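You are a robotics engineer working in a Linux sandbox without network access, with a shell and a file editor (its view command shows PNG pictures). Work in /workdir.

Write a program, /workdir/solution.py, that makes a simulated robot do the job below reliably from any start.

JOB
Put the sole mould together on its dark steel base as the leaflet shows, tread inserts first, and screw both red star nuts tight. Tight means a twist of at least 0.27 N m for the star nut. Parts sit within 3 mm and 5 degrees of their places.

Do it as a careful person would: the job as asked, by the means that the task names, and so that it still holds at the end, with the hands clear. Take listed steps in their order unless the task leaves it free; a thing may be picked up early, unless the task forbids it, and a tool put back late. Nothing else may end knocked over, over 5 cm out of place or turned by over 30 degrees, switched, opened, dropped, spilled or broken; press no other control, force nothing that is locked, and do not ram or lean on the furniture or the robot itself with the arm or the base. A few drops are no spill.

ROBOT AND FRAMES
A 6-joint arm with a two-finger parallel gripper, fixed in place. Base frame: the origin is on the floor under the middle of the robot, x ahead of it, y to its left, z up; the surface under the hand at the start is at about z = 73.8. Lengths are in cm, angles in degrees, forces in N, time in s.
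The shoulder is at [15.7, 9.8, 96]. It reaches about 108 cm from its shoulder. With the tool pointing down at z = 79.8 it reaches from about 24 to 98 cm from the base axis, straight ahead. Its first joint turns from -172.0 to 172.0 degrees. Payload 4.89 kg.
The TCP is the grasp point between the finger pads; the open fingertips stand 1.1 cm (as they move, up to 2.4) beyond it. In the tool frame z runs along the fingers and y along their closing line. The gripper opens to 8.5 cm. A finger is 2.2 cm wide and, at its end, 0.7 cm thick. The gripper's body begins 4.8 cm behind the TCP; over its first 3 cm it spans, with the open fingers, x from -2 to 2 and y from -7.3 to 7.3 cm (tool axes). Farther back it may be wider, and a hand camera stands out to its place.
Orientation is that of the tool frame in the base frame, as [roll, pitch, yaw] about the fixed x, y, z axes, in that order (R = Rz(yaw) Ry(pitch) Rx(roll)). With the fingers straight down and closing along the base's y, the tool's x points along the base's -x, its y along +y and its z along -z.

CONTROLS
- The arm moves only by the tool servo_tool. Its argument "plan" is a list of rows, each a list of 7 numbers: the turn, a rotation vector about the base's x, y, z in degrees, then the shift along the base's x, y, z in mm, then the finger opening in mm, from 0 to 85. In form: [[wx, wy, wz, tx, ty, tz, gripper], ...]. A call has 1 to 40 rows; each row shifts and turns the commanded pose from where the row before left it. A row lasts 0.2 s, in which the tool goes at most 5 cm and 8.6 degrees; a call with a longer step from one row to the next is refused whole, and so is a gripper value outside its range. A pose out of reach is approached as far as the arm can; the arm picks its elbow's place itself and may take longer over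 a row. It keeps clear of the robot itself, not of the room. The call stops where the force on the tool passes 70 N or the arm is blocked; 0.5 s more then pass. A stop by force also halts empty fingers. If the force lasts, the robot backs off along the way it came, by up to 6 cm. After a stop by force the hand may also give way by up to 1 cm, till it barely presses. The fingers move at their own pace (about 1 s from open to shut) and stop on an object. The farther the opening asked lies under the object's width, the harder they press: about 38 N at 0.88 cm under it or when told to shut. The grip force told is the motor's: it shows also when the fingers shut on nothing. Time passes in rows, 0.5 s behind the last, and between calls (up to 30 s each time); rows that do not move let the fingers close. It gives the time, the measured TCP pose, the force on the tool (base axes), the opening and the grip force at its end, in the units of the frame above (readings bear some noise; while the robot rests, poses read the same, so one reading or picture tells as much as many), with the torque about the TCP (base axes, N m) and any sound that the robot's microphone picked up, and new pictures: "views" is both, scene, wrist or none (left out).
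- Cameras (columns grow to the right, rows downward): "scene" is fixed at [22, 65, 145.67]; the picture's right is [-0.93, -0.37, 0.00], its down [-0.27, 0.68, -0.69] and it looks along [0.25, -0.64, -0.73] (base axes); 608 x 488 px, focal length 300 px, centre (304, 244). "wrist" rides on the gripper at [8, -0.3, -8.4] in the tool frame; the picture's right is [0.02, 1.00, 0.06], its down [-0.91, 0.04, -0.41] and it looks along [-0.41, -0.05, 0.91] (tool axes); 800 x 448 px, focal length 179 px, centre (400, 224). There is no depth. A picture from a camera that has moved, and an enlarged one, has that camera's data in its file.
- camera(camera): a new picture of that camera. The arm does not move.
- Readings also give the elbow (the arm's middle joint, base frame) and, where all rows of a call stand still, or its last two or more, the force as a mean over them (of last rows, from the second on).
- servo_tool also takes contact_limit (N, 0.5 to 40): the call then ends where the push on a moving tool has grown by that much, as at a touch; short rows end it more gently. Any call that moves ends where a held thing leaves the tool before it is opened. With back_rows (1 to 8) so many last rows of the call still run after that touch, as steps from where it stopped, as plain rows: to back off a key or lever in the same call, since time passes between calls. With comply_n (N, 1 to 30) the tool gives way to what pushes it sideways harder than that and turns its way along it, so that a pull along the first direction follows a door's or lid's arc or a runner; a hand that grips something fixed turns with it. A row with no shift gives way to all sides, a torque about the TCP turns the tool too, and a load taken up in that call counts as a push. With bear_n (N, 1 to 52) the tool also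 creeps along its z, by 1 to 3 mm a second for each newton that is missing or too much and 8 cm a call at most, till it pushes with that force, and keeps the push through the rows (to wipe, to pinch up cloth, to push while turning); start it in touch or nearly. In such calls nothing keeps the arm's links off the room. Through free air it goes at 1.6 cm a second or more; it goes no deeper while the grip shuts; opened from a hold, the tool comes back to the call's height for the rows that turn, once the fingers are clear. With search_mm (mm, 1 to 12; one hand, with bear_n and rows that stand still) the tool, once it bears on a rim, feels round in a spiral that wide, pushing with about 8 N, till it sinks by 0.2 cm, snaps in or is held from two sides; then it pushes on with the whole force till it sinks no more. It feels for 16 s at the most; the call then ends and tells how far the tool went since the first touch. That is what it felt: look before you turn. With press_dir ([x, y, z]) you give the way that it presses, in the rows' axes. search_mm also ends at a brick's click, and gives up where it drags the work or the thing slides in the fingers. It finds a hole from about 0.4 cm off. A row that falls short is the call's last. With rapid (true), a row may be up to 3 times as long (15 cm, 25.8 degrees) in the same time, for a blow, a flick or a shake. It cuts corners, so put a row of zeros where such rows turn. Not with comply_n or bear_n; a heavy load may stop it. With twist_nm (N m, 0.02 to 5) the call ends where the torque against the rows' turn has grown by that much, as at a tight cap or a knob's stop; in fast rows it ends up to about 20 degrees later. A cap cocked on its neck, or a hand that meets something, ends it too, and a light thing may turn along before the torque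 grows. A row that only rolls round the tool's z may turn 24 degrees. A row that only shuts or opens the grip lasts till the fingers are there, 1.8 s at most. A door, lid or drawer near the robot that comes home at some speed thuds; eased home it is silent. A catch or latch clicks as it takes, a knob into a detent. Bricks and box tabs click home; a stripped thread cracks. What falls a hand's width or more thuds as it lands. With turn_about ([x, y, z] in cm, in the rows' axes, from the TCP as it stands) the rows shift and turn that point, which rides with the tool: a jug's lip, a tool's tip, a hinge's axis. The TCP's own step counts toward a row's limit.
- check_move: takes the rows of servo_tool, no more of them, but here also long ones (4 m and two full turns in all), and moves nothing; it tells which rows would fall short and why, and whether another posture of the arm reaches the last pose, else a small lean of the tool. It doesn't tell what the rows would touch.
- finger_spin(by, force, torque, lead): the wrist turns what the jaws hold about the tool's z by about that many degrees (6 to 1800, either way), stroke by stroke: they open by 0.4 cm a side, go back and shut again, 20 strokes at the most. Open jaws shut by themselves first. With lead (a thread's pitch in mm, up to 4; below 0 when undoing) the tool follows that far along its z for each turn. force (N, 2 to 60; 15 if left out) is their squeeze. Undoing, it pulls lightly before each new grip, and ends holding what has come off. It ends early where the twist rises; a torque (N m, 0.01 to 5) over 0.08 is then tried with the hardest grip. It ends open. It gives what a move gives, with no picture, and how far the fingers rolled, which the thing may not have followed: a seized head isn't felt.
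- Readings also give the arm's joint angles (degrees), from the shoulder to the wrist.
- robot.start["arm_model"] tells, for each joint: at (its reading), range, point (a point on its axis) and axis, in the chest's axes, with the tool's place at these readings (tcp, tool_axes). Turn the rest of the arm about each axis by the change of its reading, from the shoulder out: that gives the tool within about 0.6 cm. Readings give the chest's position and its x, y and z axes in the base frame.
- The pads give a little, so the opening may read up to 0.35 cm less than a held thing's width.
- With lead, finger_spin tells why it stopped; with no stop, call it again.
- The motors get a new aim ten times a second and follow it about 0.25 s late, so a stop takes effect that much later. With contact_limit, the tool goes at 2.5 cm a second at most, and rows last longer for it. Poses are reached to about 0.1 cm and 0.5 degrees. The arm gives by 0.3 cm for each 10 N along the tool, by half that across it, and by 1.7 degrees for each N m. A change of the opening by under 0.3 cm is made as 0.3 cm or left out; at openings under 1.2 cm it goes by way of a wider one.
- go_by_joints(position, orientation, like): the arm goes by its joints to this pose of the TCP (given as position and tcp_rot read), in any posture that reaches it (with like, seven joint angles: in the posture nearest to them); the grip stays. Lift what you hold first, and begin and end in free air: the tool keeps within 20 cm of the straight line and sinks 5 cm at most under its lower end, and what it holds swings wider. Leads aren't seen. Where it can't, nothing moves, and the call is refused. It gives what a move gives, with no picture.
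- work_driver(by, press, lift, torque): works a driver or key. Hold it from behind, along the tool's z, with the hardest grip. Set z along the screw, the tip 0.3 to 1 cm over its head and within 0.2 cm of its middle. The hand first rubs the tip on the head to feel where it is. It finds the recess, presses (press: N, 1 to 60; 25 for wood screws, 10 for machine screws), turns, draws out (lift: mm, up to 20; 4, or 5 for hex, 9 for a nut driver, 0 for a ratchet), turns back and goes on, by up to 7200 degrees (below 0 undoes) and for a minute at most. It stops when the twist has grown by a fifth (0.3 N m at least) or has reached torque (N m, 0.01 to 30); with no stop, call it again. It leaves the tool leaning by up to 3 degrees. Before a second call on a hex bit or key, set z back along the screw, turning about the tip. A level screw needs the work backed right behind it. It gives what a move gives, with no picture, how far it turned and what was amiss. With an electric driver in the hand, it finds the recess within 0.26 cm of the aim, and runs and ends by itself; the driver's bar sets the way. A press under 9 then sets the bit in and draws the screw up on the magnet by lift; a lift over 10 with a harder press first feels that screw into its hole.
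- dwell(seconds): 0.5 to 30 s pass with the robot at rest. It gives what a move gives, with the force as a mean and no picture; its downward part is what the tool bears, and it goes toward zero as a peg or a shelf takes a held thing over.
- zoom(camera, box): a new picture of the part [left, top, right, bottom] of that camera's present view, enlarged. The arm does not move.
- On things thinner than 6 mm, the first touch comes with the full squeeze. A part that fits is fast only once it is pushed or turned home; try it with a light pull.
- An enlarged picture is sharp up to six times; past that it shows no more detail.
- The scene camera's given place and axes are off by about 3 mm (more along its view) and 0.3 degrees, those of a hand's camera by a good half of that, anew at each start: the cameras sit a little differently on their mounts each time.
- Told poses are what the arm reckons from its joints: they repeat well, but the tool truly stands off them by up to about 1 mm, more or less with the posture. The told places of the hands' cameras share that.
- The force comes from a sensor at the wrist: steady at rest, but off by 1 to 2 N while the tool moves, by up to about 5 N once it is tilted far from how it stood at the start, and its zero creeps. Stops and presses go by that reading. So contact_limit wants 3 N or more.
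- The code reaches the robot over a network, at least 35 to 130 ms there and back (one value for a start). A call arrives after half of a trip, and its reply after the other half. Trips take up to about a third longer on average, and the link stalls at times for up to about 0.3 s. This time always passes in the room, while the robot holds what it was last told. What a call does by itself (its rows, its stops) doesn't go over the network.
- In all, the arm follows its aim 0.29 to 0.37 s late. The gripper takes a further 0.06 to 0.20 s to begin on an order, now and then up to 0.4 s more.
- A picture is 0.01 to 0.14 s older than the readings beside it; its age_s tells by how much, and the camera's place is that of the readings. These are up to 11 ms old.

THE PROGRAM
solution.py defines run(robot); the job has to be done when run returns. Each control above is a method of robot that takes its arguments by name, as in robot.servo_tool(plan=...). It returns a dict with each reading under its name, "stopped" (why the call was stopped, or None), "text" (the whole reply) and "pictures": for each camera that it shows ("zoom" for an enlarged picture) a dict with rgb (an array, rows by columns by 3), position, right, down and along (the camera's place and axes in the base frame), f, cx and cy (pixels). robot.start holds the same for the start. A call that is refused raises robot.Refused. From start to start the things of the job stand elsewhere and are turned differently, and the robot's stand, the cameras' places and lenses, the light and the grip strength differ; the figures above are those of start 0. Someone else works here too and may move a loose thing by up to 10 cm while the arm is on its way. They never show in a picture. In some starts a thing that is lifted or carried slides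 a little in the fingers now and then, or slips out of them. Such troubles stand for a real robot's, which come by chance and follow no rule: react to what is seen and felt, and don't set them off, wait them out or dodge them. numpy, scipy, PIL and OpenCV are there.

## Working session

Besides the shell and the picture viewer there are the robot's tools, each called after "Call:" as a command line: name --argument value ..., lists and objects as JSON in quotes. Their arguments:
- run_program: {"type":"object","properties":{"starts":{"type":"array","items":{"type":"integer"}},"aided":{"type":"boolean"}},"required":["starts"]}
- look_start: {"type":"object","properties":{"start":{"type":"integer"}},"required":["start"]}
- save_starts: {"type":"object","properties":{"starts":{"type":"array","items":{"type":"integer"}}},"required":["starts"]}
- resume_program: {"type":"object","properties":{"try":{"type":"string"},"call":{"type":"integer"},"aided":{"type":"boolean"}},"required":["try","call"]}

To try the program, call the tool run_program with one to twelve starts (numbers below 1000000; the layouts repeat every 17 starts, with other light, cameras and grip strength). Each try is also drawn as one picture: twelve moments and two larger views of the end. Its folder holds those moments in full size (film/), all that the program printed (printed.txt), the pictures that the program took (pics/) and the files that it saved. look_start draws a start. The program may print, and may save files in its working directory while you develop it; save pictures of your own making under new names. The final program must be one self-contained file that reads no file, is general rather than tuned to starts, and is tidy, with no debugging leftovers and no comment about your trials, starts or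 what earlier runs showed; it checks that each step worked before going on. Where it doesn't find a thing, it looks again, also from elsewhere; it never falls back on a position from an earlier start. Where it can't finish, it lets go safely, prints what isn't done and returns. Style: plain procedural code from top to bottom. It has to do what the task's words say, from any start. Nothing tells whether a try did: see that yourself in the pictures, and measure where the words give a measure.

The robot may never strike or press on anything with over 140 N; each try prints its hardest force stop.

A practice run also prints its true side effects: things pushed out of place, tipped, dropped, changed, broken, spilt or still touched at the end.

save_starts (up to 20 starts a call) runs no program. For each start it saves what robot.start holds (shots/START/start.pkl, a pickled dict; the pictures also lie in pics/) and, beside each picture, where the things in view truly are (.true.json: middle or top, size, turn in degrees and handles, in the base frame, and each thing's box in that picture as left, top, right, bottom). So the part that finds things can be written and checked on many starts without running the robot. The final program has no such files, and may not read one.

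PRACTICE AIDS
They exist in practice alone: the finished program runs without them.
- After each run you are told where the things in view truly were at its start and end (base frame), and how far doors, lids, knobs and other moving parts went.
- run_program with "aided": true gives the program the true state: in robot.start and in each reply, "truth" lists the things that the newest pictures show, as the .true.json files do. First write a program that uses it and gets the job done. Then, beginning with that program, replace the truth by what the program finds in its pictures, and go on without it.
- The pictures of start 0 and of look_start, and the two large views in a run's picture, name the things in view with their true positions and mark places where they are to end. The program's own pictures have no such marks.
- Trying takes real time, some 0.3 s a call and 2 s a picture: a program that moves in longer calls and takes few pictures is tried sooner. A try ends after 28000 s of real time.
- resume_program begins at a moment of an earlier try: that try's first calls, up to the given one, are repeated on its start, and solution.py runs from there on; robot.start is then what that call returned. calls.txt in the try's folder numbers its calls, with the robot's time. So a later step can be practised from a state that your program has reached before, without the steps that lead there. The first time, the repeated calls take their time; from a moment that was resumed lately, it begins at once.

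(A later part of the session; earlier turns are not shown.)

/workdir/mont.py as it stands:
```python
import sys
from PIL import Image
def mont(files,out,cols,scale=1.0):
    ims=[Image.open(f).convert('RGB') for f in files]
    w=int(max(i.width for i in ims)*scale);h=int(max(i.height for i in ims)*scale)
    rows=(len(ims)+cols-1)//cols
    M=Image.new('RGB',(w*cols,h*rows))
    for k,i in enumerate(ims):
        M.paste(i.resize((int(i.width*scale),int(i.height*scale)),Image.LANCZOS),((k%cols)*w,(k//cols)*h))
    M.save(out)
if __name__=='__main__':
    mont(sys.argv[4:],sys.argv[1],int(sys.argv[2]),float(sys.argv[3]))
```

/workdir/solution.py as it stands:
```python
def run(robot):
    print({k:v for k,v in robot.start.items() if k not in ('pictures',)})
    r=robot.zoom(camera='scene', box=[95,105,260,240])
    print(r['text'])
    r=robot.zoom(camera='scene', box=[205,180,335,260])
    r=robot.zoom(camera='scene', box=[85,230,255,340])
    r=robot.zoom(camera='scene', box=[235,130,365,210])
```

View /workdir/pics/m1.png

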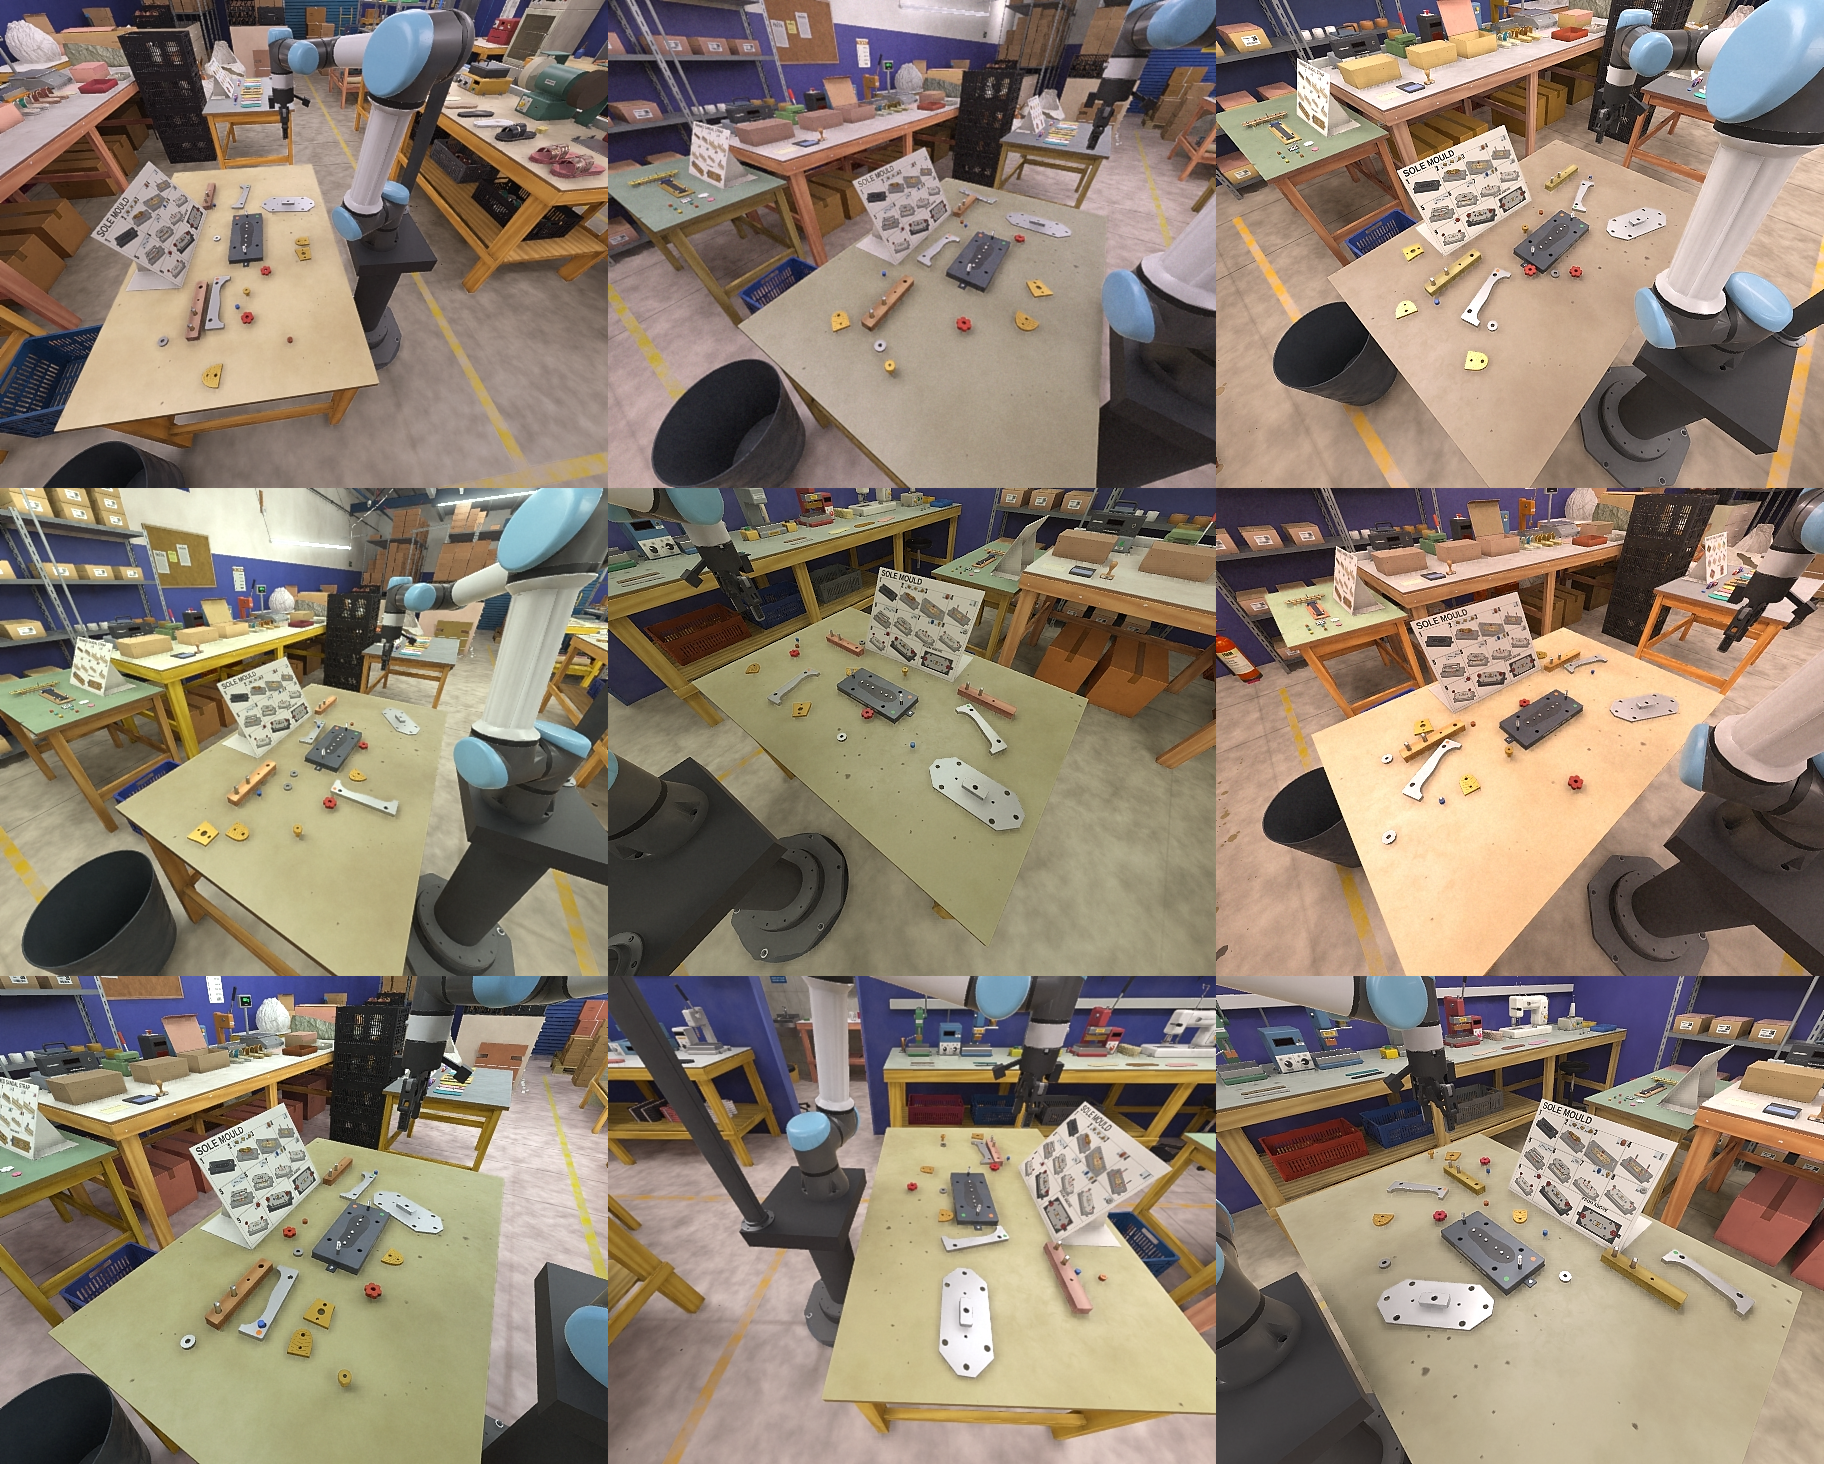

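View /workdir/pics/m2.png

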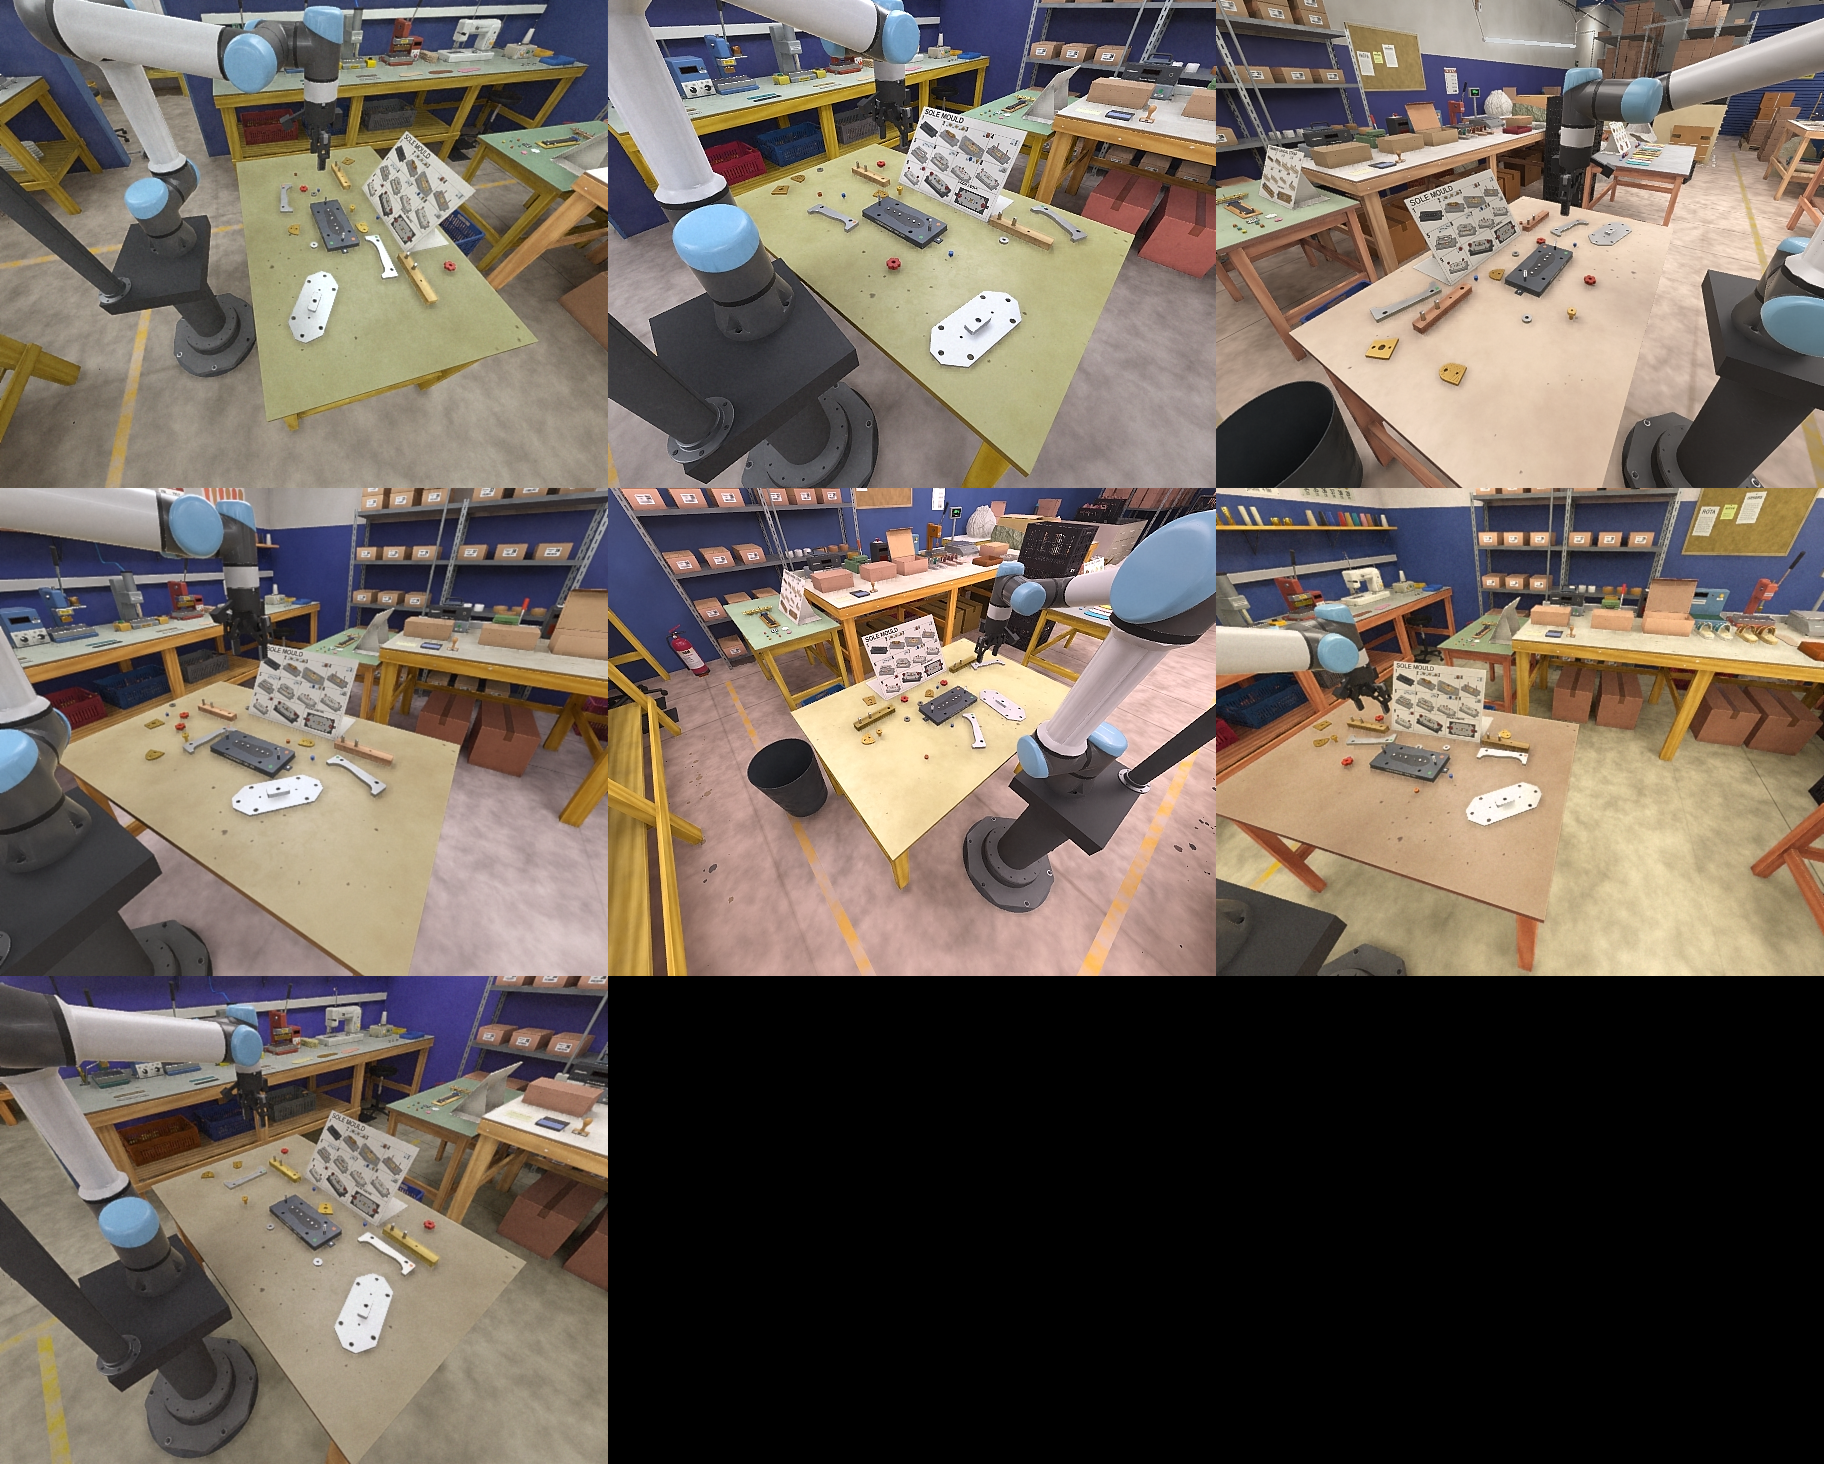

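```bash
cd /workdir; python3 - <<'EOF'
import pickle,json,collections,numpy as np
D=collections.defaultdict(list)
for s in range(17):
    t=json.load(open(f'shots/{s}/pics/000_scene.true.json'))['things']
    print(s,len(t),t[0]['foot_top_z'][0],end='; ')
    for o in t: D[o['name']].append((s,o))
print()
for n,l in D.items():
    c=np.array([o['centre'] for s,o in l]); 
    print(n,len(l),c.min(0),c.max(0),'rmax',np.hypot(c[:,0]-6,c[:,1]).max().round(1),set(tuple(o['size']) for s,o in l),set(o['tilt'] for s,o in l), set(k for s,o in l for k in o)-{'name','centre','size','yaw','tilt','foot_top_z','box'})
    print('    ',[int(o['yaw']) for s,o in l])
EOF
python3 -c "
import cv2,scipy,numpy,sys;print(cv2.__version__,scipy.__version__,numpy.__version__,sys.version)"; pip list 2>/dev/null | head -40; which gcc g++ cc
```

```text
0 16 73.8; 1 16 73.8; 2 15 74.4; 3 16 74.8; 4 16 74.1; 5 16 73.1; 6 16 75.0; 7 16 74.3; 8 16 73.8; 9 16 73.7; 10 16 73.0; 11 16 74.0; 12 16 73.0; 13 16 73.1; 14 16 73.9; 15 16 74.3; 16 16 73.4; 
toe tread insert 17 [ 35.7 -20.9  73.5] [94.2 62.6 75.4] rmax 90.6 {(4.7, 5.9, 0.9)} {0} set()
     [-149, -3, 77, -23, 52, -149, -119, 172, -5, -137, 162, 16, 13, -164, 88, -152, 58]
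waist tread insert 17 [ 33.8 -12.6  73.5] [89.3 57.9 75.4] rmax 96.3 {(5.9, 5.9, 0.9)} {0} set()
     [-34, -81, 132, 77, -7, 42, 163, 94, -9, 40, 40, -131, -156, -1, -13, 164, -135]
heel tread insert 17 [ 34.9 -38.8  73.5] [93.9 46.6 75.4] rmax 93.7 {(5.5, 4.5, 0.9)} {0} set()
     [10, -172, 148, 36, -5, -136, 174, 109, -9, 47, 98, 112, -171, 100, 137, 58, 59]
copper size slug 14 [ 41.7 -38.2  73.7] [88.2 44.3 75.6] rmax 90.6 {(1.6, 1.6, 1.3)} {0} set()
     [26, -145, -53, 99, -155, 108, 167, -101, -137, 3, -48, 84, 57, -173]
green dotted mould wall 17 [ 41.9 -62.2  73.7] [96.3 34.3 75.7] rmax 93.5 {(19.6, 5.5, 1.4)} {0} set()
     [-115, -97, 166, 111, -88, 60, 80, -92, 18, 81, 88, 71, -113, 74, -34, -74, 3]
orange dotted mould wall 17 [ 38.8 -46.2  73.7] [77.4 44.3 75.7] rmax 82.6 {(19.6, 5.5, 1.4)} {0} set()
     [67, -89, -98, -76, -5, 5, -61, 99, -84, -57, 82, -78, -116, -7, -111, -88, -91]
mould top plate 17 [ 34.9 -50.4  74.2] [ 56.6 -11.1  76.2] rmax 70.0 {(25.4, 11.2, 2.4)} {0} set()
     [167, -4, 180, -114, -61, 87, 66, -26, -94, 130, -121, 176, -110, -39, -4, -54, -157]
guide pin 65 [ 65.  -45.7  75.9] [86.9 50.3 77.9] rmax 87.4 {(1.2, 1.2, 5.0)} {0} set()
     [174, 174, 174, 174, -177, -177, -177, -177, 179, 179, 179, 179, 179, 179, 179, 179, 173, 173, 173, 173, 178, 178, 178, 178, -177, -177, -177, -177, -179, -179, -177, -177, -177, -177, 180, 180, 180, 180, -177, -177, -177, -173, -173, -173, -173, 174, 174, 174, 174, -177, -177, -177, -177, -178, -178, -178, -178, 177, 177, 177, 177, 179, 179, 179, 179]
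sprue bush 17 [45.2 -6.9 74.6] [92.6 49.4 76.6] rmax 95.3 {(2.4, 2.4, 3.2)} {0} set()
     [-55, 127, 26, 55, -158, -107, 168, 23, 2, 126, 73, -16, 108, 162, -3, -9, -95]
clamp collar 34 [ 32.  -31.9  73.5] [90.  63.9 75.4] rmax 91.3 {(2.8, 2.8, 0.9)} {0} set()
     [75, -80, 156, -63, -82, 24, 109, -15, -88, 134, -173, -77, 66, -166, -116, 64, 64, -22, 81, -161, 68, 142, 21, 61, -16, -179, 103, 99, 46, 22, -137, -33, 29, 63]
vent pin 28 [ 48.9 -50.8  74. ] [83.4 47.2 76. ] rmax 83.9 {(1.4, 1.4, 2.0)} {0, 90, 180} set()
     [131, 54, 119, -73, -159, -1, 150, 140, -12, 44, 46, 8, -81, -17, -42, -163, 69, -23, 59, -121, -170, -11, 80, -128, 35, 150, 154, 164]
star nut 11 [ 45.8 -34.6  74.1] [101.2  41.7  75.5] rmax 98.4 {(4.0, 3.7, 2.1)} {0} set()
     [82, 1, -129, -103, 6, 22, -118, -171, -75, 62, -87]
4.12.0 1.16.1 2.3.5 3.13.15 (main, Aug  5 2026, 12:25:43) [GCC 15.3.0]which: no gcc in (/usr/local/sbin:/usr/local/bin:/usr/sbin:/usr/bin:/sbin:/bin)
which: no g++ in (/usr/local/sbin:/usr/local/bin:/usr/sbin:/usr/bin:/sbin:/bin)
which: no cc in (/usr/local/sbin:/usr/local/bin:/usr/sbin:/usr/bin:/sbin:/bin)
```

```bash
cd /workdir; python3 - <<'EOF'
import pickle,json,collections,numpy as np
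for s in range(17):
    t=json.load(open(f'shots/{s}/pics/000_scene.true.json'))['things']
    print(s,[(o['centre'],o['tilt'],o['foot_top_z']) for o in t if o['name']=='vent pin'])
EOF
python3 -c "
import pkgutil;print(sorted(m.name for m in pkgutil.iter_modules() if 'site-packages' in str(m.module_finder)))"
```

```text
0 [([72.8, -50.8, 74.8], 0, [73.8, 75.8])]
1 [([58.2, 22.7, 74.8], 0, [73.8, 75.8]), ([74.7, -33.2, 74.8], 0, [73.8, 75.8])]
2 []
3 [([66.7, 35.4, 75.8], 0, [74.8, 76.8]), ([66.3, -47.7, 75.5], 90, [74.6, 76.5])]
4 [([73.3, 21.9, 75.1], 0, [74.1, 76.1])]
5 [([54.3, -28.3, 74.1], 0, [73.1, 75.1])]
6 [([56.5, 47.2, 76.0], 180, [75.0, 77.0]), ([70.0, -26.7, 76.0], 0, [75.0, 77.0])]
7 [([65.8, 24.1, 75.9], 0, [74.9, 76.9]), ([68.0, -50.7, 75.3], 0, [74.3, 76.3])]
8 [([74.2, 32.8, 74.8], 0, [73.8, 75.8]), ([80.2, -24.9, 74.8], 0, [73.8, 75.8])]
9 [([78.1, 22.8, 74.7], 0, [73.7, 75.7]), ([68.3, -13.4, 74.7], 0, [73.7, 75.7])]
10 [([65.5, 27.3, 74.1], 0, [73.0, 75.1])]
11 [([48.9, 36.6, 75.0], 0, [74.0, 76.0]), ([54.1, -12.5, 75.0], 0, [74.0, 76.0])]
12 [([83.4, 7.0, 74.0], 0, [73.0, 75.0]), ([59.7, -28.1, 74.0], 0, [73.0, 75.0])]
13 [([58.2, 41.5, 74.1], 180, [73.1, 75.1]), ([66.8, -26.4, 74.1], 0, [73.1, 75.1])]
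14 [([49.3, 8.5, 74.9], 180, [73.9, 75.9]), ([73.4, -4.4, 74.9], 0, [73.9, 75.9])]
15 [([62.9, 17.4, 75.0], 90, [74.0, 76.0]), ([62.9, -26.3, 75.3], 0, [74.3, 76.3])]
16 [([71.4, 7.8, 74.4], 0, [73.4, 75.4]), ([71.2, -20.3, 74.4], 0, [73.4, 75.4])]
['OpenGL', 'PIL', 'absl', 'etils', 'fsspec', 'glfw', 'importlib_resources', 'mujoco', 'numpy', 'scipy', 'typing_extensions', 'zipp']
```

Call:
save_starts --starts '[17,18,19,20,21,22,23,24,25,26,27,28,29,30,31,32,33,34,35,36]'

```text
shots/17: start.pkl, pics/000_scene.true.json, pics/000_wrist.true.json
shots/18: start.pkl, pics/000_scene.true.json, pics/000_wrist.true.json
shots/19: start.pkl, pics/000_scene.true.json, pics/000_wrist.true.json
shots/20: start.pkl, pics/000_scene.true.json, pics/000_wrist.true.json
shots/21: start.pkl, pics/000_scene.true.json, pics/000_wrist.true.json
shots/22: start.pkl, pics/000_scene.true.json, pics/000_wrist.true.json
shots/23: start.pkl, pics/000_scene.true.json, pics/000_wrist.true.json
shots/24: start.pkl, pics/000_scene.true.json, pics/000_wrist.true.json
shots/25: start.pkl, pics/000_scene.true.json, pics/000_wrist.true.json
shots/26: start.pkl, pics/000_scene.true.json, pics/000_wrist.true.json
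shots/27: start.pkl, pics/000_scene.true.json, pics/000_wrist.true.json
shots/28: start.pkl, pics/000_scene.true.json, pics/000_wrist.true.json
shots/29: start.pkl, pics/000_scene.true.json, pics/000_wrist.true.json
shots/30: start.pkl, pics/000_scene.true.json, pics/000_wrist.true.json
shots/31: start.pkl, pics/000_scene.true.json, pics/000_wrist.true.json
shots/32: start.pkl, pics/000_scene.true.json, pics/000_wrist.true.json
shots/33: start.pkl, pics/000_scene.true.json, pics/000_wrist.true.json
shots/34: start.pkl, pics/000_scene.true.json, pics/000_wrist.true.json
shots/35: start.pkl, pics/000_scene.true.json, pics/000_wrist.true.json
shots/36: start.pkl, pics/000_scene.true.json, pics/000_wrist.true.json
```

```bash
cd /workdir; python3 - <<'EOF'
import pickle,json,collections,numpy as np
for s in range(17,37):
    t=json.load(open(f'shots/{s}/pics/000_scene.true.json'))['things']
    print(s,s%17,[(o['name'][:4],o['centre'],o['tilt'],o['foot_top_z']) for o in t if o['name']=='vent pin' or o['tilt']!=0])
for s in (0,17,34):
    t=json.load(open(f'shots/{s}/pics/000_scene.true.json'))['things']
    d=pickle.load(open(f'shots/{s}/start.pkl','rb'))
    print(s,d['position'],[(d['pictures'][c]['position'],d['pictures'][c]['f']) for c in ('scene','wrist')])
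    print([(o['name'][:6],o['centre'],o['yaw']) for o in t])
EOF
```

```text
17 0 [('vent', [88.0, 30.6, 74.8], 0, [73.8, 75.8])]
18 1 [('vent', [58.2, 22.7, 74.8], 0, [73.8, 75.8]), ('vent', [74.7, -33.2, 74.8], 0, [73.8, 75.8])]
19 2 [('vent', [77.5, 8.3, 75.4], 0, [74.4, 76.4]), ('vent', [66.6, -32.1, 75.4], 0, [74.4, 76.4])]
20 3 [('vent', [66.7, 35.4, 75.8], 0, [74.8, 76.8]), ('vent', [66.5, -47.1, 75.5], 90, [74.6, 76.5])]
21 4 [('vent', [73.3, 21.9, 75.1], 0, [74.1, 76.1]), ('vent', [70.2, -21.4, 76.5], 0, [75.5, 77.5])]
22 5 [('vent', [72.0, 46.0, 74.1], 0, [73.1, 75.1]), ('vent', [54.3, -28.3, 74.1], 0, [73.1, 75.1])]
23 6 [('vent', [56.3, 45.7, 76.0], 180, [75.0, 77.0]), ('vent', [70.0, -26.8, 76.0], 0, [75.0, 77.0])]
24 7 [('vent', [65.5, 23.8, 75.8], 32, [74.5, 77.1]), ('vent', [68.0, -50.7, 75.3], 0, [74.3, 76.3])]
25 8 [('vent', [74.2, 32.8, 74.8], 0, [73.8, 75.8])]
26 9 [('vent', [68.3, -13.4, 74.7], 0, [73.7, 75.7])]
27 10 [('vent', [65.5, 27.3, 74.1], 0, [73.0, 75.1]), ('vent', [86.0, 4.0, 74.1], 0, [73.0, 75.1])]
28 11 [('vent', [48.9, 36.6, 75.0], 0, [74.0, 76.0]), ('vent', [54.1, -12.5, 75.0], 0, [74.0, 76.0])]
29 12 [('vent', [83.4, 7.0, 74.0], 0, [73.0, 75.0]), ('vent', [59.7, -28.1, 74.0], 0, [73.0, 75.0])]
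30 13 [('vent', [57.6, 41.7, 73.8], 90, [72.8, 74.8]), ('vent', [66.8, -26.4, 74.1], 0, [73.1, 75.1])]
31 14 [('vent', [49.1, 8.4, 74.9], 180, [73.9, 75.9])]
32 15 [('vent', [70.5, 18.2, 75.0], 90, [74.0, 76.0]), ('vent', [62.9, -26.3, 75.3], 0, [74.3, 76.3])]
33 16 [('vent', [71.4, 7.8, 74.4], 0, [73.4, 75.4]), ('vent', [71.2, -20.3, 74.4], 0, [73.4, 75.4])]
34 0 [('vent', [88.0, 30.6, 74.8], 0, [73.8, 75.8]), ('vent', [72.8, -50.8, 74.8], 0, [73.8, 75.8])]
35 1 [('vent', [58.2, 22.7, 74.8], 0, [73.8, 75.8]), ('vent', [74.7, -33.2, 74.8], 0, [73.8, 75.8])]
36 2 [('vent', [77.5, 8.3, 75.4], 0, [74.4, 76.4])]
0 [42.31, -17.07, 104.89] [(array([ 22.  ,  65.  , 145.67]), 300.2), (array([ 34.32, -17.23, 113.23]), 179.1)]
[('toe tr', [72.8, 40.5, 74.2], -149.0), ('waist ', [55.5, 34.2, 74.2], -34.0), ('heel t', [93.9, 25.7, 74.2], 10.0), ('copper', [55.4, -8.9, 74.4], 26.0), ('green ', [67.2, 22.8, 74.5], -115.0), ('orange', [71.4, -46.2, 74.5], 67.0), ('mould ', [53.5, -35.8, 75.0], 167.0), ('guide ', [82.7, 34.2, 76.7], 174.0), ('guide ', [82.2, 29.2, 76.7], 174.0), ('sprue ', [92.6, 39.8, 75.4], -55.0), ('clamp ', [49.0, 0.8, 74.2], 75.0), ('guide ', [81.2, -30.0, 76.7], 174.0), ('guide ', [80.7, -34.9, 76.7], 174.0), ('vent p', [72.8, -50.8, 74.8], 131.0), ('clamp ', [90.0, 35.9, 74.2], -80.0), ('star n', [74.4, 10.5, 74.8], 82.0)]
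17 [43.11, -23.35, 108.3] [(array([ 40.  ,  65.  , 129.67]), 232.2), (array([ 34.79, -22.79, 116.81]), 181.4)]
[('toe tr', [72.8, 40.5, 74.2], -149.0), ('waist ', [55.5, 34.2, 74.2], -34.0), ('heel t', [93.9, 25.7, 74.2], 10.0), ('copper', [55.4, -8.9, 74.4], 26.0), ('green ', [67.1, 22.8, 74.5], -115.0), ('orange', [71.4, -46.2, 74.5], 67.0), ('mould ', [53.5, -35.7, 75.0], 167.0), ('guide ', [82.7, 34.2, 76.7], 174.0), ('guide ', [82.2, 29.3, 76.7], 174.0), ('vent p', [88.0, 30.6, 74.8], -90.0), ('sprue ', [92.6, 39.9, 75.4], -55.0), ('clamp ', [49.0, 0.8, 74.2], 75.0), ('guide ', [81.2, -29.9, 76.7], 174.0), ('guide ', [80.7, -34.9, 76.7], 174.0), ('clamp ', [90.0, 35.9, 74.2], -80.0), ('star n', [74.3, 10.6, 74.8], 82.0)]
34 [48.12, 28.74, 100.26] [(array([  5.  ,  50.  , 129.67]), 262.5), (array([ 40.58,  29.33, 108.86]), 177.8)]
[('toe tr', [72.8, 40.5, 74.2], -149.0), ('waist ', [55.5, 34.2, 74.2], -34.0), ('heel t', [93.9, 25.7, 74.2], 10.0), ('copper', [55.4, -8.9, 74.4], 26.0), ('green ', [67.1, 22.8, 74.5], -115.0), ('orange', [71.4, -46.2, 74.5], 67.0), ('mould ', [53.5, -35.7, 75.0], 167.0), ('guide ', [82.7, 34.2, 76.7], 174.0), ('guide ', [82.2, 29.3, 76.7], 174.0), ('vent p', [88.0, 30.6, 74.8], -90.0), ('sprue ', [92.6, 39.9, 75.4], -55.0), ('clamp ', [49.0, 0.8, 74.2], 75.0), ('guide ', [81.2, -29.9, 76.7], 174.0), ('guide ', [80.7, -34.9, 76.7], 174.0), ('vent p', [72.8, -50.8, 74.8], 131.0), ('clamp ', [90.0, 35.9, 74.2], -80.0)]
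```

```bash
cd /workdir; mkdir -p dev; cat > dev/mo.py <<'EOF'
import time, os, pickle
import numpy as np
from scipy.spatial.transform import Rotation as Rot
S={}
def note(r):
    S['r']=r; S['p']=np.array(r['position'])*10; S['R']=Rot.from_euler('xyz',r['tcp_rot'],degrees=True).as_matrix(); return r
def down(yaw,tilt=0):
    return (Rot.from_euler('z',yaw,degrees=True)*Rot.from_euler('y',tilt,degrees=True)).as_matrix()@np.diag([-1.,1,-1])
def go(robot,p,R,g=85,step=40,**kw):
    d=np.array(p,float)-S['p']; w=Rot.from_matrix(R@S['R'].T).as_rotvec(degrees=True)
    n=int(max(1,np.ceil(np.linalg.norm(d)/step),np.ceil(np.linalg.norm(w)/8)))
    rows=[[*(w/n),*(d/n),g]]*n
    rows=[[float(x) for x in r] for r in rows]
    while rows:
        r=note(robot.servo_tool(plan=rows[:40],**kw)); rows=rows[40:]
        if r['stopped']: break
    print('go',np.round(p,1),'->',np.round(S['p']-p,2),np.round(Rot.from_matrix(S['R']@R.T).as_rotvec(degrees=True),2),r['stopped'],r['contact_force'],r['joint angles'],r['time'])
    return r
EOF
cat dev/mo.py > solution.py; cat >> solution.py <<'EOF'
def run(robot):
    note(robot.start)
    print(os.getcwd(), os.listdir('.'))
    t=time.time()
    go(robot,[600,-60,1000],down(0))
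    go(robot,[640,-60,960],down(0,-40))
    r=robot.camera(camera='wrist'); print(r)
    go(robot,[640,-60,1000],down(0,-10))
    r=robot.camera(camera='wrist')
    go(robot,[640,-60,1000],down(0,0))
    go(robot,[640,-60,1000],down(-90,0))
    go(robot,[640,-60,1000],down(-170,0))
    r=robot.camera(camera='wrist')
    go(robot,[640,-60,920],down(-170,30))
    r=robot.camera(camera='wrist')
    r=robot.camera(camera='scene')
    print(time.time()-t)
    r=robot.zoom(camera='wrist',box=[200,0,600,224]); print(r)
    print(time.time()-t)
    r=robot.zoom(camera='wrist',box=[300,0,500,224]); print({k:(v if k!='rgb' else v.shape) for k,v in r['pictures']['zoom'].items()})
    print(time.time()-t)
EOF
```

```text
(no output)
```

Call:
run_program --starts '[0]'

```text
start 0: the program ran to its end; ended at 14 s after 14 calls; force stops 0; side effects: none; picture: runs/004_start0/film.png
truly, at the start (base frame, cm): toe tread insert middle [72.8, 40.5, 74.2], turned -149.0 degrees; waist tread insert middle [55.5, 34.2, 74.2], turned -34.0 degrees; heel tread insert middle [93.9, 25.7, 74.2], turned 10.0 degrees; copper size slug middle [55.4, -8.9, 74.4], turned 26.0 degrees; green dotted mould wall middle [67.2, 22.8, 74.5], turned -115.0 degrees; orange dotted mould wall middle [71.4, -46.2, 74.5], turned 67.0 degrees; mould top plate middle [53.5, -35.8, 75.0], turned 167.0 degrees; guide pin middle [82.7, 34.2, 76.7], turned 174.0 degrees; guide pin middle [82.2, 29.2, 76.7], turned 174.0 degrees; sprue bush middle [92.6, 39.8, 75.4], turned -55.0 degrees; clamp collar middle [49.0, 0.8, 74.2], turned 75.0 degrees; guide pin middle [81.2, -30.0, 76.7], turned 174.0 degrees; guide pin middle [80.7, -34.9, 76.7], turned 174.0 degrees; vent pin middle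 [72.8, -50.8, 74.8], turned 131.0 degrees; clamp collar middle [90.0, 35.9, 74.2], turned -80.0 degrees; star nut middle [74.4, 10.5, 74.8], turned 82.0 degrees
truly, at the end (base frame, cm): toe tread insert middle [72.8, 40.5, 74.2], turned -149.0 degrees; waist tread insert middle [55.5, 34.2, 74.2], turned -34.0 degrees; heel tread insert middle [93.9, 25.7, 74.2], turned 10.0 degrees; copper size slug middle [55.4, -8.9, 74.4], turned 26.0 degrees; green dotted mould wall middle [67.2, 22.8, 74.5], turned -115.0 degrees; orange dotted mould wall middle [71.4, -46.2, 74.5], turned 67.0 degrees; mould top plate middle [53.5, -35.8, 75.0], turned 167.0 degrees; guide pin middle [82.7, 34.2, 76.7], turned 174.0 degrees; guide pin middle [82.2, 29.2, 76.7], turned 174.0 degrees; vent pin middle [88.0, 30.6, 74.8], turned -90.0 degrees; sprue bush middle [92.6, 39.8, 75.4], turned -55.0 degrees; clamp collar middle [49.0, 0.8, 74.2], turned 75.0 degrees; guide pin middle [81.2, -30.0, 76.7], turned 174.0 degrees; guide pin middle [80.7, -34.9, 76.7], turned 174.0 degrees; vent pin middle [72.8, -50.8, 74.8], turned 131.0 degrees; clamp collar middle [90.0, 35.9, 74.2], turned -80.0 degrees
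.,
        [ 80,  69,  28],
        [ 86,  75,  35],
        [ 81,  70,  31]]], shape=(448, 800, 3), dtype=uint8)}}}
go [ 640  -60 1000] -> [0.5 0.2 0.2] [-0.2   0.2   0.07] None [0.4, -0.5, 0.2] [-20.6, 9.2, 0.0, 104.4, 122.8, 86.7, -20.4] 5.3
go [ 640  -60 1000] -> [-0.1 -0.2  0.1] [ 0.3 -0.2  0. ] None [0.3, -0.4, 0.9] [-19.4, 13.2, 0.0, 96.4, 109.8, 89.6, -19.4] 6.4
go [ 640  -60 1000] -> [ 0.1 -0.5  0. ] [ 0.2 -0.2 -0. ] None [-0.6, 0.1, 0.4] [-19.3, 13.3, 0.0, 96.4, 109.8, 89.8, 70.7] 9.4
go [ 640  -60 1000] -> [ 0.1 -0.7 -0.7] [ 0.3   0.05 -0.3 ] None [-0.7, -0.1, 0.7] [-19.4, 13.4, 0.0, 96.2, 109.5, 89.8, 150.9] 12.2
go [640 -60 920] -> [0.3 0.1 1. ] [-0.02  0.1   0.1 ] None [0.2, -0.7, 0.4] [-26.6, 12.3, 0.0, 124.6, 161.7, 72.7, 147.2] 13.7
8.750144720077515
{'stopped': None, 'text': '2.00 times; it has an f, cx and cy of its own', '2.00 times; it has an f, cx and cy of its own': '', 'pictures': {'zoom': {'position': array([ 66.74,  -5.34, 103.3 ]), 'right': array([ 0.2199, -0.9746, -0.0423]), 'down': array([-0.9713, -0.2147, -0.1028]), 'along': array([ 0.0912,  0.0637, -0.9938]), 'f': 358.3, 'cx': 400.0, 'cy': 448.0, 'age_s': 0.084, 'rgb': array([[[198, 184, 152],
        [208, 188, 160],
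        [207, 186, 158],
        ...,
        [182, 167, 165],
        [183, 169, 165],
        [180, 165, 165]],

       [[209, 193, 162],
        [206, 190, 158],
        [204, 187, 156],
        ...,
        [183, 168, 164],
        [185, 170, 165],
        [187, 173, 167]],

       [[204, 188, 156],
        [204, 188, 156],
        [208, 191, 158],
        ...,
        [186, 171, 164],
        [186, 170, 165],
        [186, 173, 165]],

       ...,

       [[212, 196, 167],
        [212, 195, 166],
        [211, 197, 168],
        ...,
        [191, 175, 147],
        [188, 174, 146],
        [188, 177, 147]],

       [[211, 194, 164],
        [213, 194, 165],
        [212, 195, 166],
        ...,
        [192, 176, 148],
        [189, 173, 146],
        [186, 174, 145]],

       [[211, 195, 167],
        [212, 193, 165],
        [209, 192, 162],
        ...,
        [196, 181, 155],
        [190, 172, 150],
        [186, 172, 145]]], shape=(448, 800, 3), dtype=uint8)}}}
9.203346490859985
{'position': array([ 66.73,  -5.35, 103.3 ]), 'right': array([ 0.2199, -0.9746, -0.0424]), 'down': array([-0.9713, -0.2146, -0.1029]), 'along': array([ 0.0912,  0.0638, -0.9938]), 'f': 358.3, 'cx': 400.0, 'cy': 448.0, 'age_s': 0.077, 'rgb': (448, 800, 3)}
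9.665395498275757
```

```bash
cd /workdir; grep -v '^ *\[\|^ *\.\.\.\|^$' runs/004_start0/printed.txt | cut -c1-700; ls runs/004_start0/pics; python3 mont.py pics/m1.png 2 1 runs/004_start0/pics/00{1,2,3,4,5,6}*.png
```

```text
/workdir/runs/004_start0 ['.link', 'solution.py', 'printed.txt', 'pics']
go [ 600  -60 1000] -> [ 0.   0.3 -0.3] [0.  0.1 0. ] None [-0.1, -0.5, 0.8] [-20.6, 8.2, 0.0, 102.6, 110.7, 90.1, -20.6] 2.0
go [640 -60 960] -> [-0.2 -0.5  0. ] [-0.08 -0.2   0.04] None [0.4, -0.3, 1.7] [-26.4, 9.3, 0.0, 129.6, 176.0, 73.3, -20.8] 3.8
{'stopped': None, 'text': 'taken', 'taken': '', 'pictures': {'wrist': {'position': array([52.5 , -6.2 , 97.19]), 'right': array([ 0.0237,  0.998 , -0.0592]), 'down': array([0.435 , 0.0431, 0.8994]), 'along': array([ 0.9002, -0.0471, -0.4331]), 'f': 179.1, 'cx': 400.0, 'cy': 224.0, 'age_s': 0.09, 'rgb': array([[[253, 255, 198],
go [ 640  -60 1000] -> [0.5 0.2 0.2] [-0.2   0.2   0.07] None [0.4, -0.5, 0.2] [-20.6, 9.2, 0.0, 104.4, 122.8, 86.7, -20.4] 5.3
go [ 640  -60 1000] -> [-0.1 -0.2  0.1] [ 0.3 -0.2  0. ] None [0.3, -0.4, 0.9] [-19.4, 13.2, 0.0, 96.4, 109.8, 89.6, -19.4] 6.4
go [ 640  -60 1000] -> [ 0.1 -0.5  0. ] [ 0.2 -0.2 -0. ] None [-0.6, 0.1, 0.4] [-19.3, 13.3, 0.0, 96.4, 109.8, 89.8, 70.7] 9.4
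go [ 640  -60 1000] -> [ 0.1 -0.7 -0.7] [ 0.3   0.05 -0.3 ] None [-0.7, -0.1, 0.7] [-19.4, 13.4, 0.0, 96.2, 109.5, 89.8, 150.9] 12.2
go [640 -60 920] -> [0.3 0.1 1. ] [-0.02  0.1   0.1 ] None [0.2, -0.7, 0.4] [-26.6, 12.3, 0.0, 124.6, 161.7, 72.7, 147.2] 13.7
8.750144720077515
{'stopped': None, 'text': '2.00 times; it has an f, cx and cy of its own', '2.00 times; it has an f, cx and cy of its own': '', 'pictures': {'zoom': {'position': array([ 66.74,  -5.34, 103.3 ]), 'right': array([ 0.2199, -0.9746, -0.0423]), 'down': array([-0.9713, -0.2147, -0.1028]), 'along': array([ 0.0912,  0.0637, -0.9938]), 'f': 358.3, 'cx': 400.0, 'cy': 448.0, 'age_s': 0.084, 'rgb': array([[[198, 184, 152],
9.203346490859985
{'position': array([ 66.73,  -5.35, 103.3 ]), 'right': array([ 0.2199, -0.9746, -0.0424]), 'down': array([-0.9713, -0.2146, -0.1029]), 'along': array([ 0.0912,  0.0638, -0.9938]), 'f': 358.3, 'cx': 400.0, 'cy': 448.0, 'age_s': 0.077, 'rgb': (448, 800, 3)}
9.665395498275757
000_scene.json
000_scene.png
000_wrist.json
000_wrist.png
003_wrist.json
003_wrist.png
006_wrist.json
006_wrist.png
011_wrist.json
011_wrist.png
013_wrist.json
013_wrist.png
014_scene.json
014_scene.png
015_zoom.json
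015_zoom.png
016_zoom.json
016_zoom.pngTraceback (most recent call last):
  File "/workdir/mont.py", line 12, in <module>
    mont(sys.argv[4:],sys.argv[1],int(sys.argv[2]),float(sys.argv[3]))
    ~~~~^^^^^^^^^^^^^^^^^^^^^^^^^^^^^^^^^^^^^^^^^^^^^^^^^^^^^^^^^^^^^^
  File "/workdir/mont.py", line 4, in mont
    ims=[Image.open(f).convert('RGB') for f in files]
         ~~~~~~~~~~^^^
    fp = builtins.open(filename, "rb")
FileNotFoundError: [Errno 2] No such file or directory: 'runs/004_start0/pics/001*.png'
```

View /workdir/pics/m1.png

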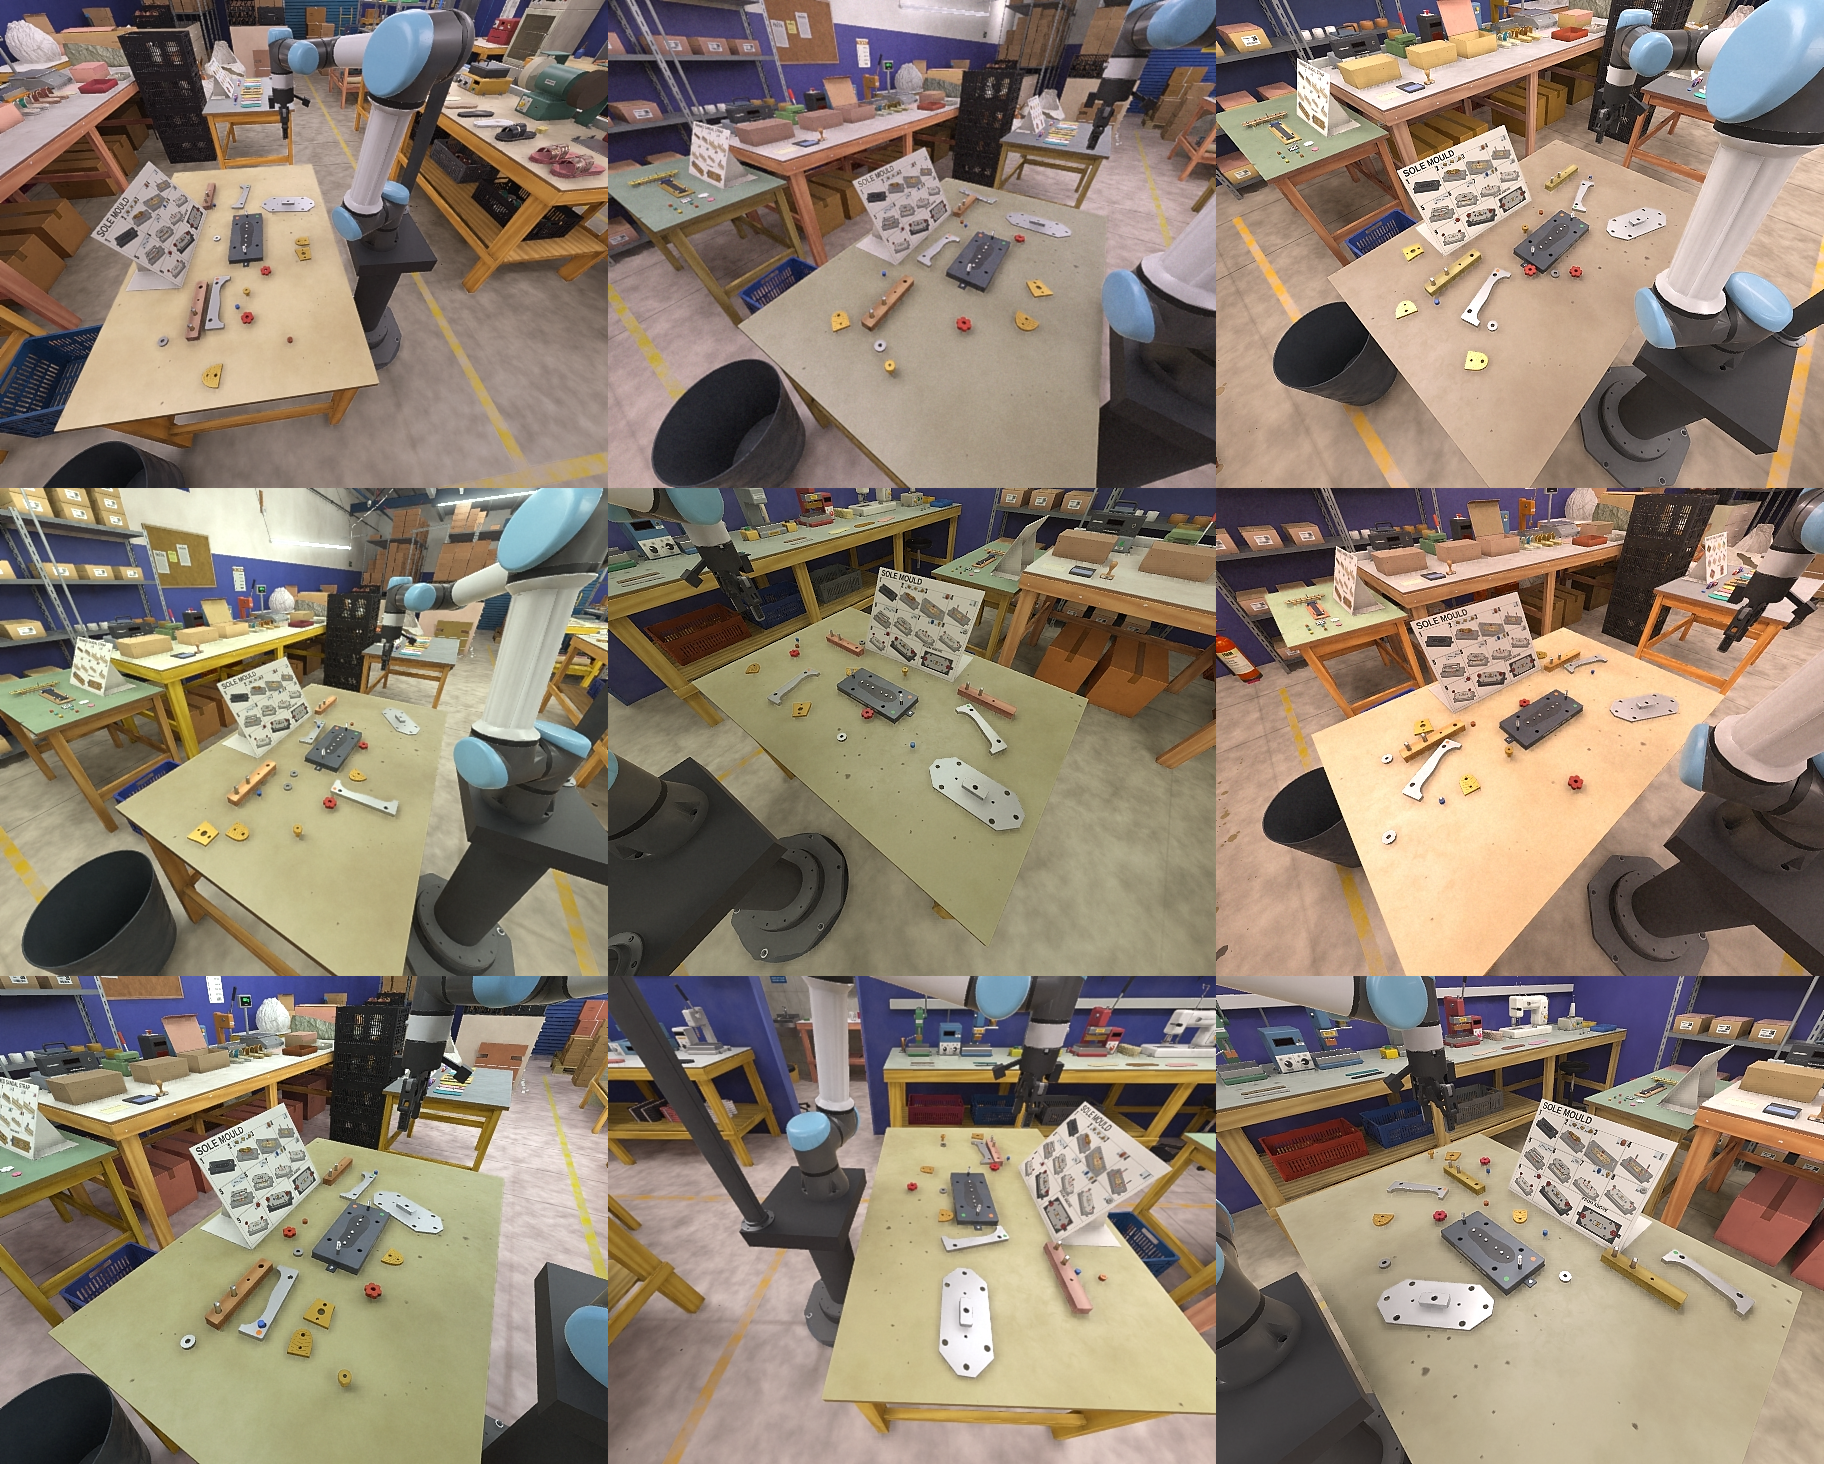

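```bash
cd /workdir; python3 mont.py pics/m3.png 2 1 runs/004_start0/pics/{003,011,013,015}*.png
```

```text
(no output)
```

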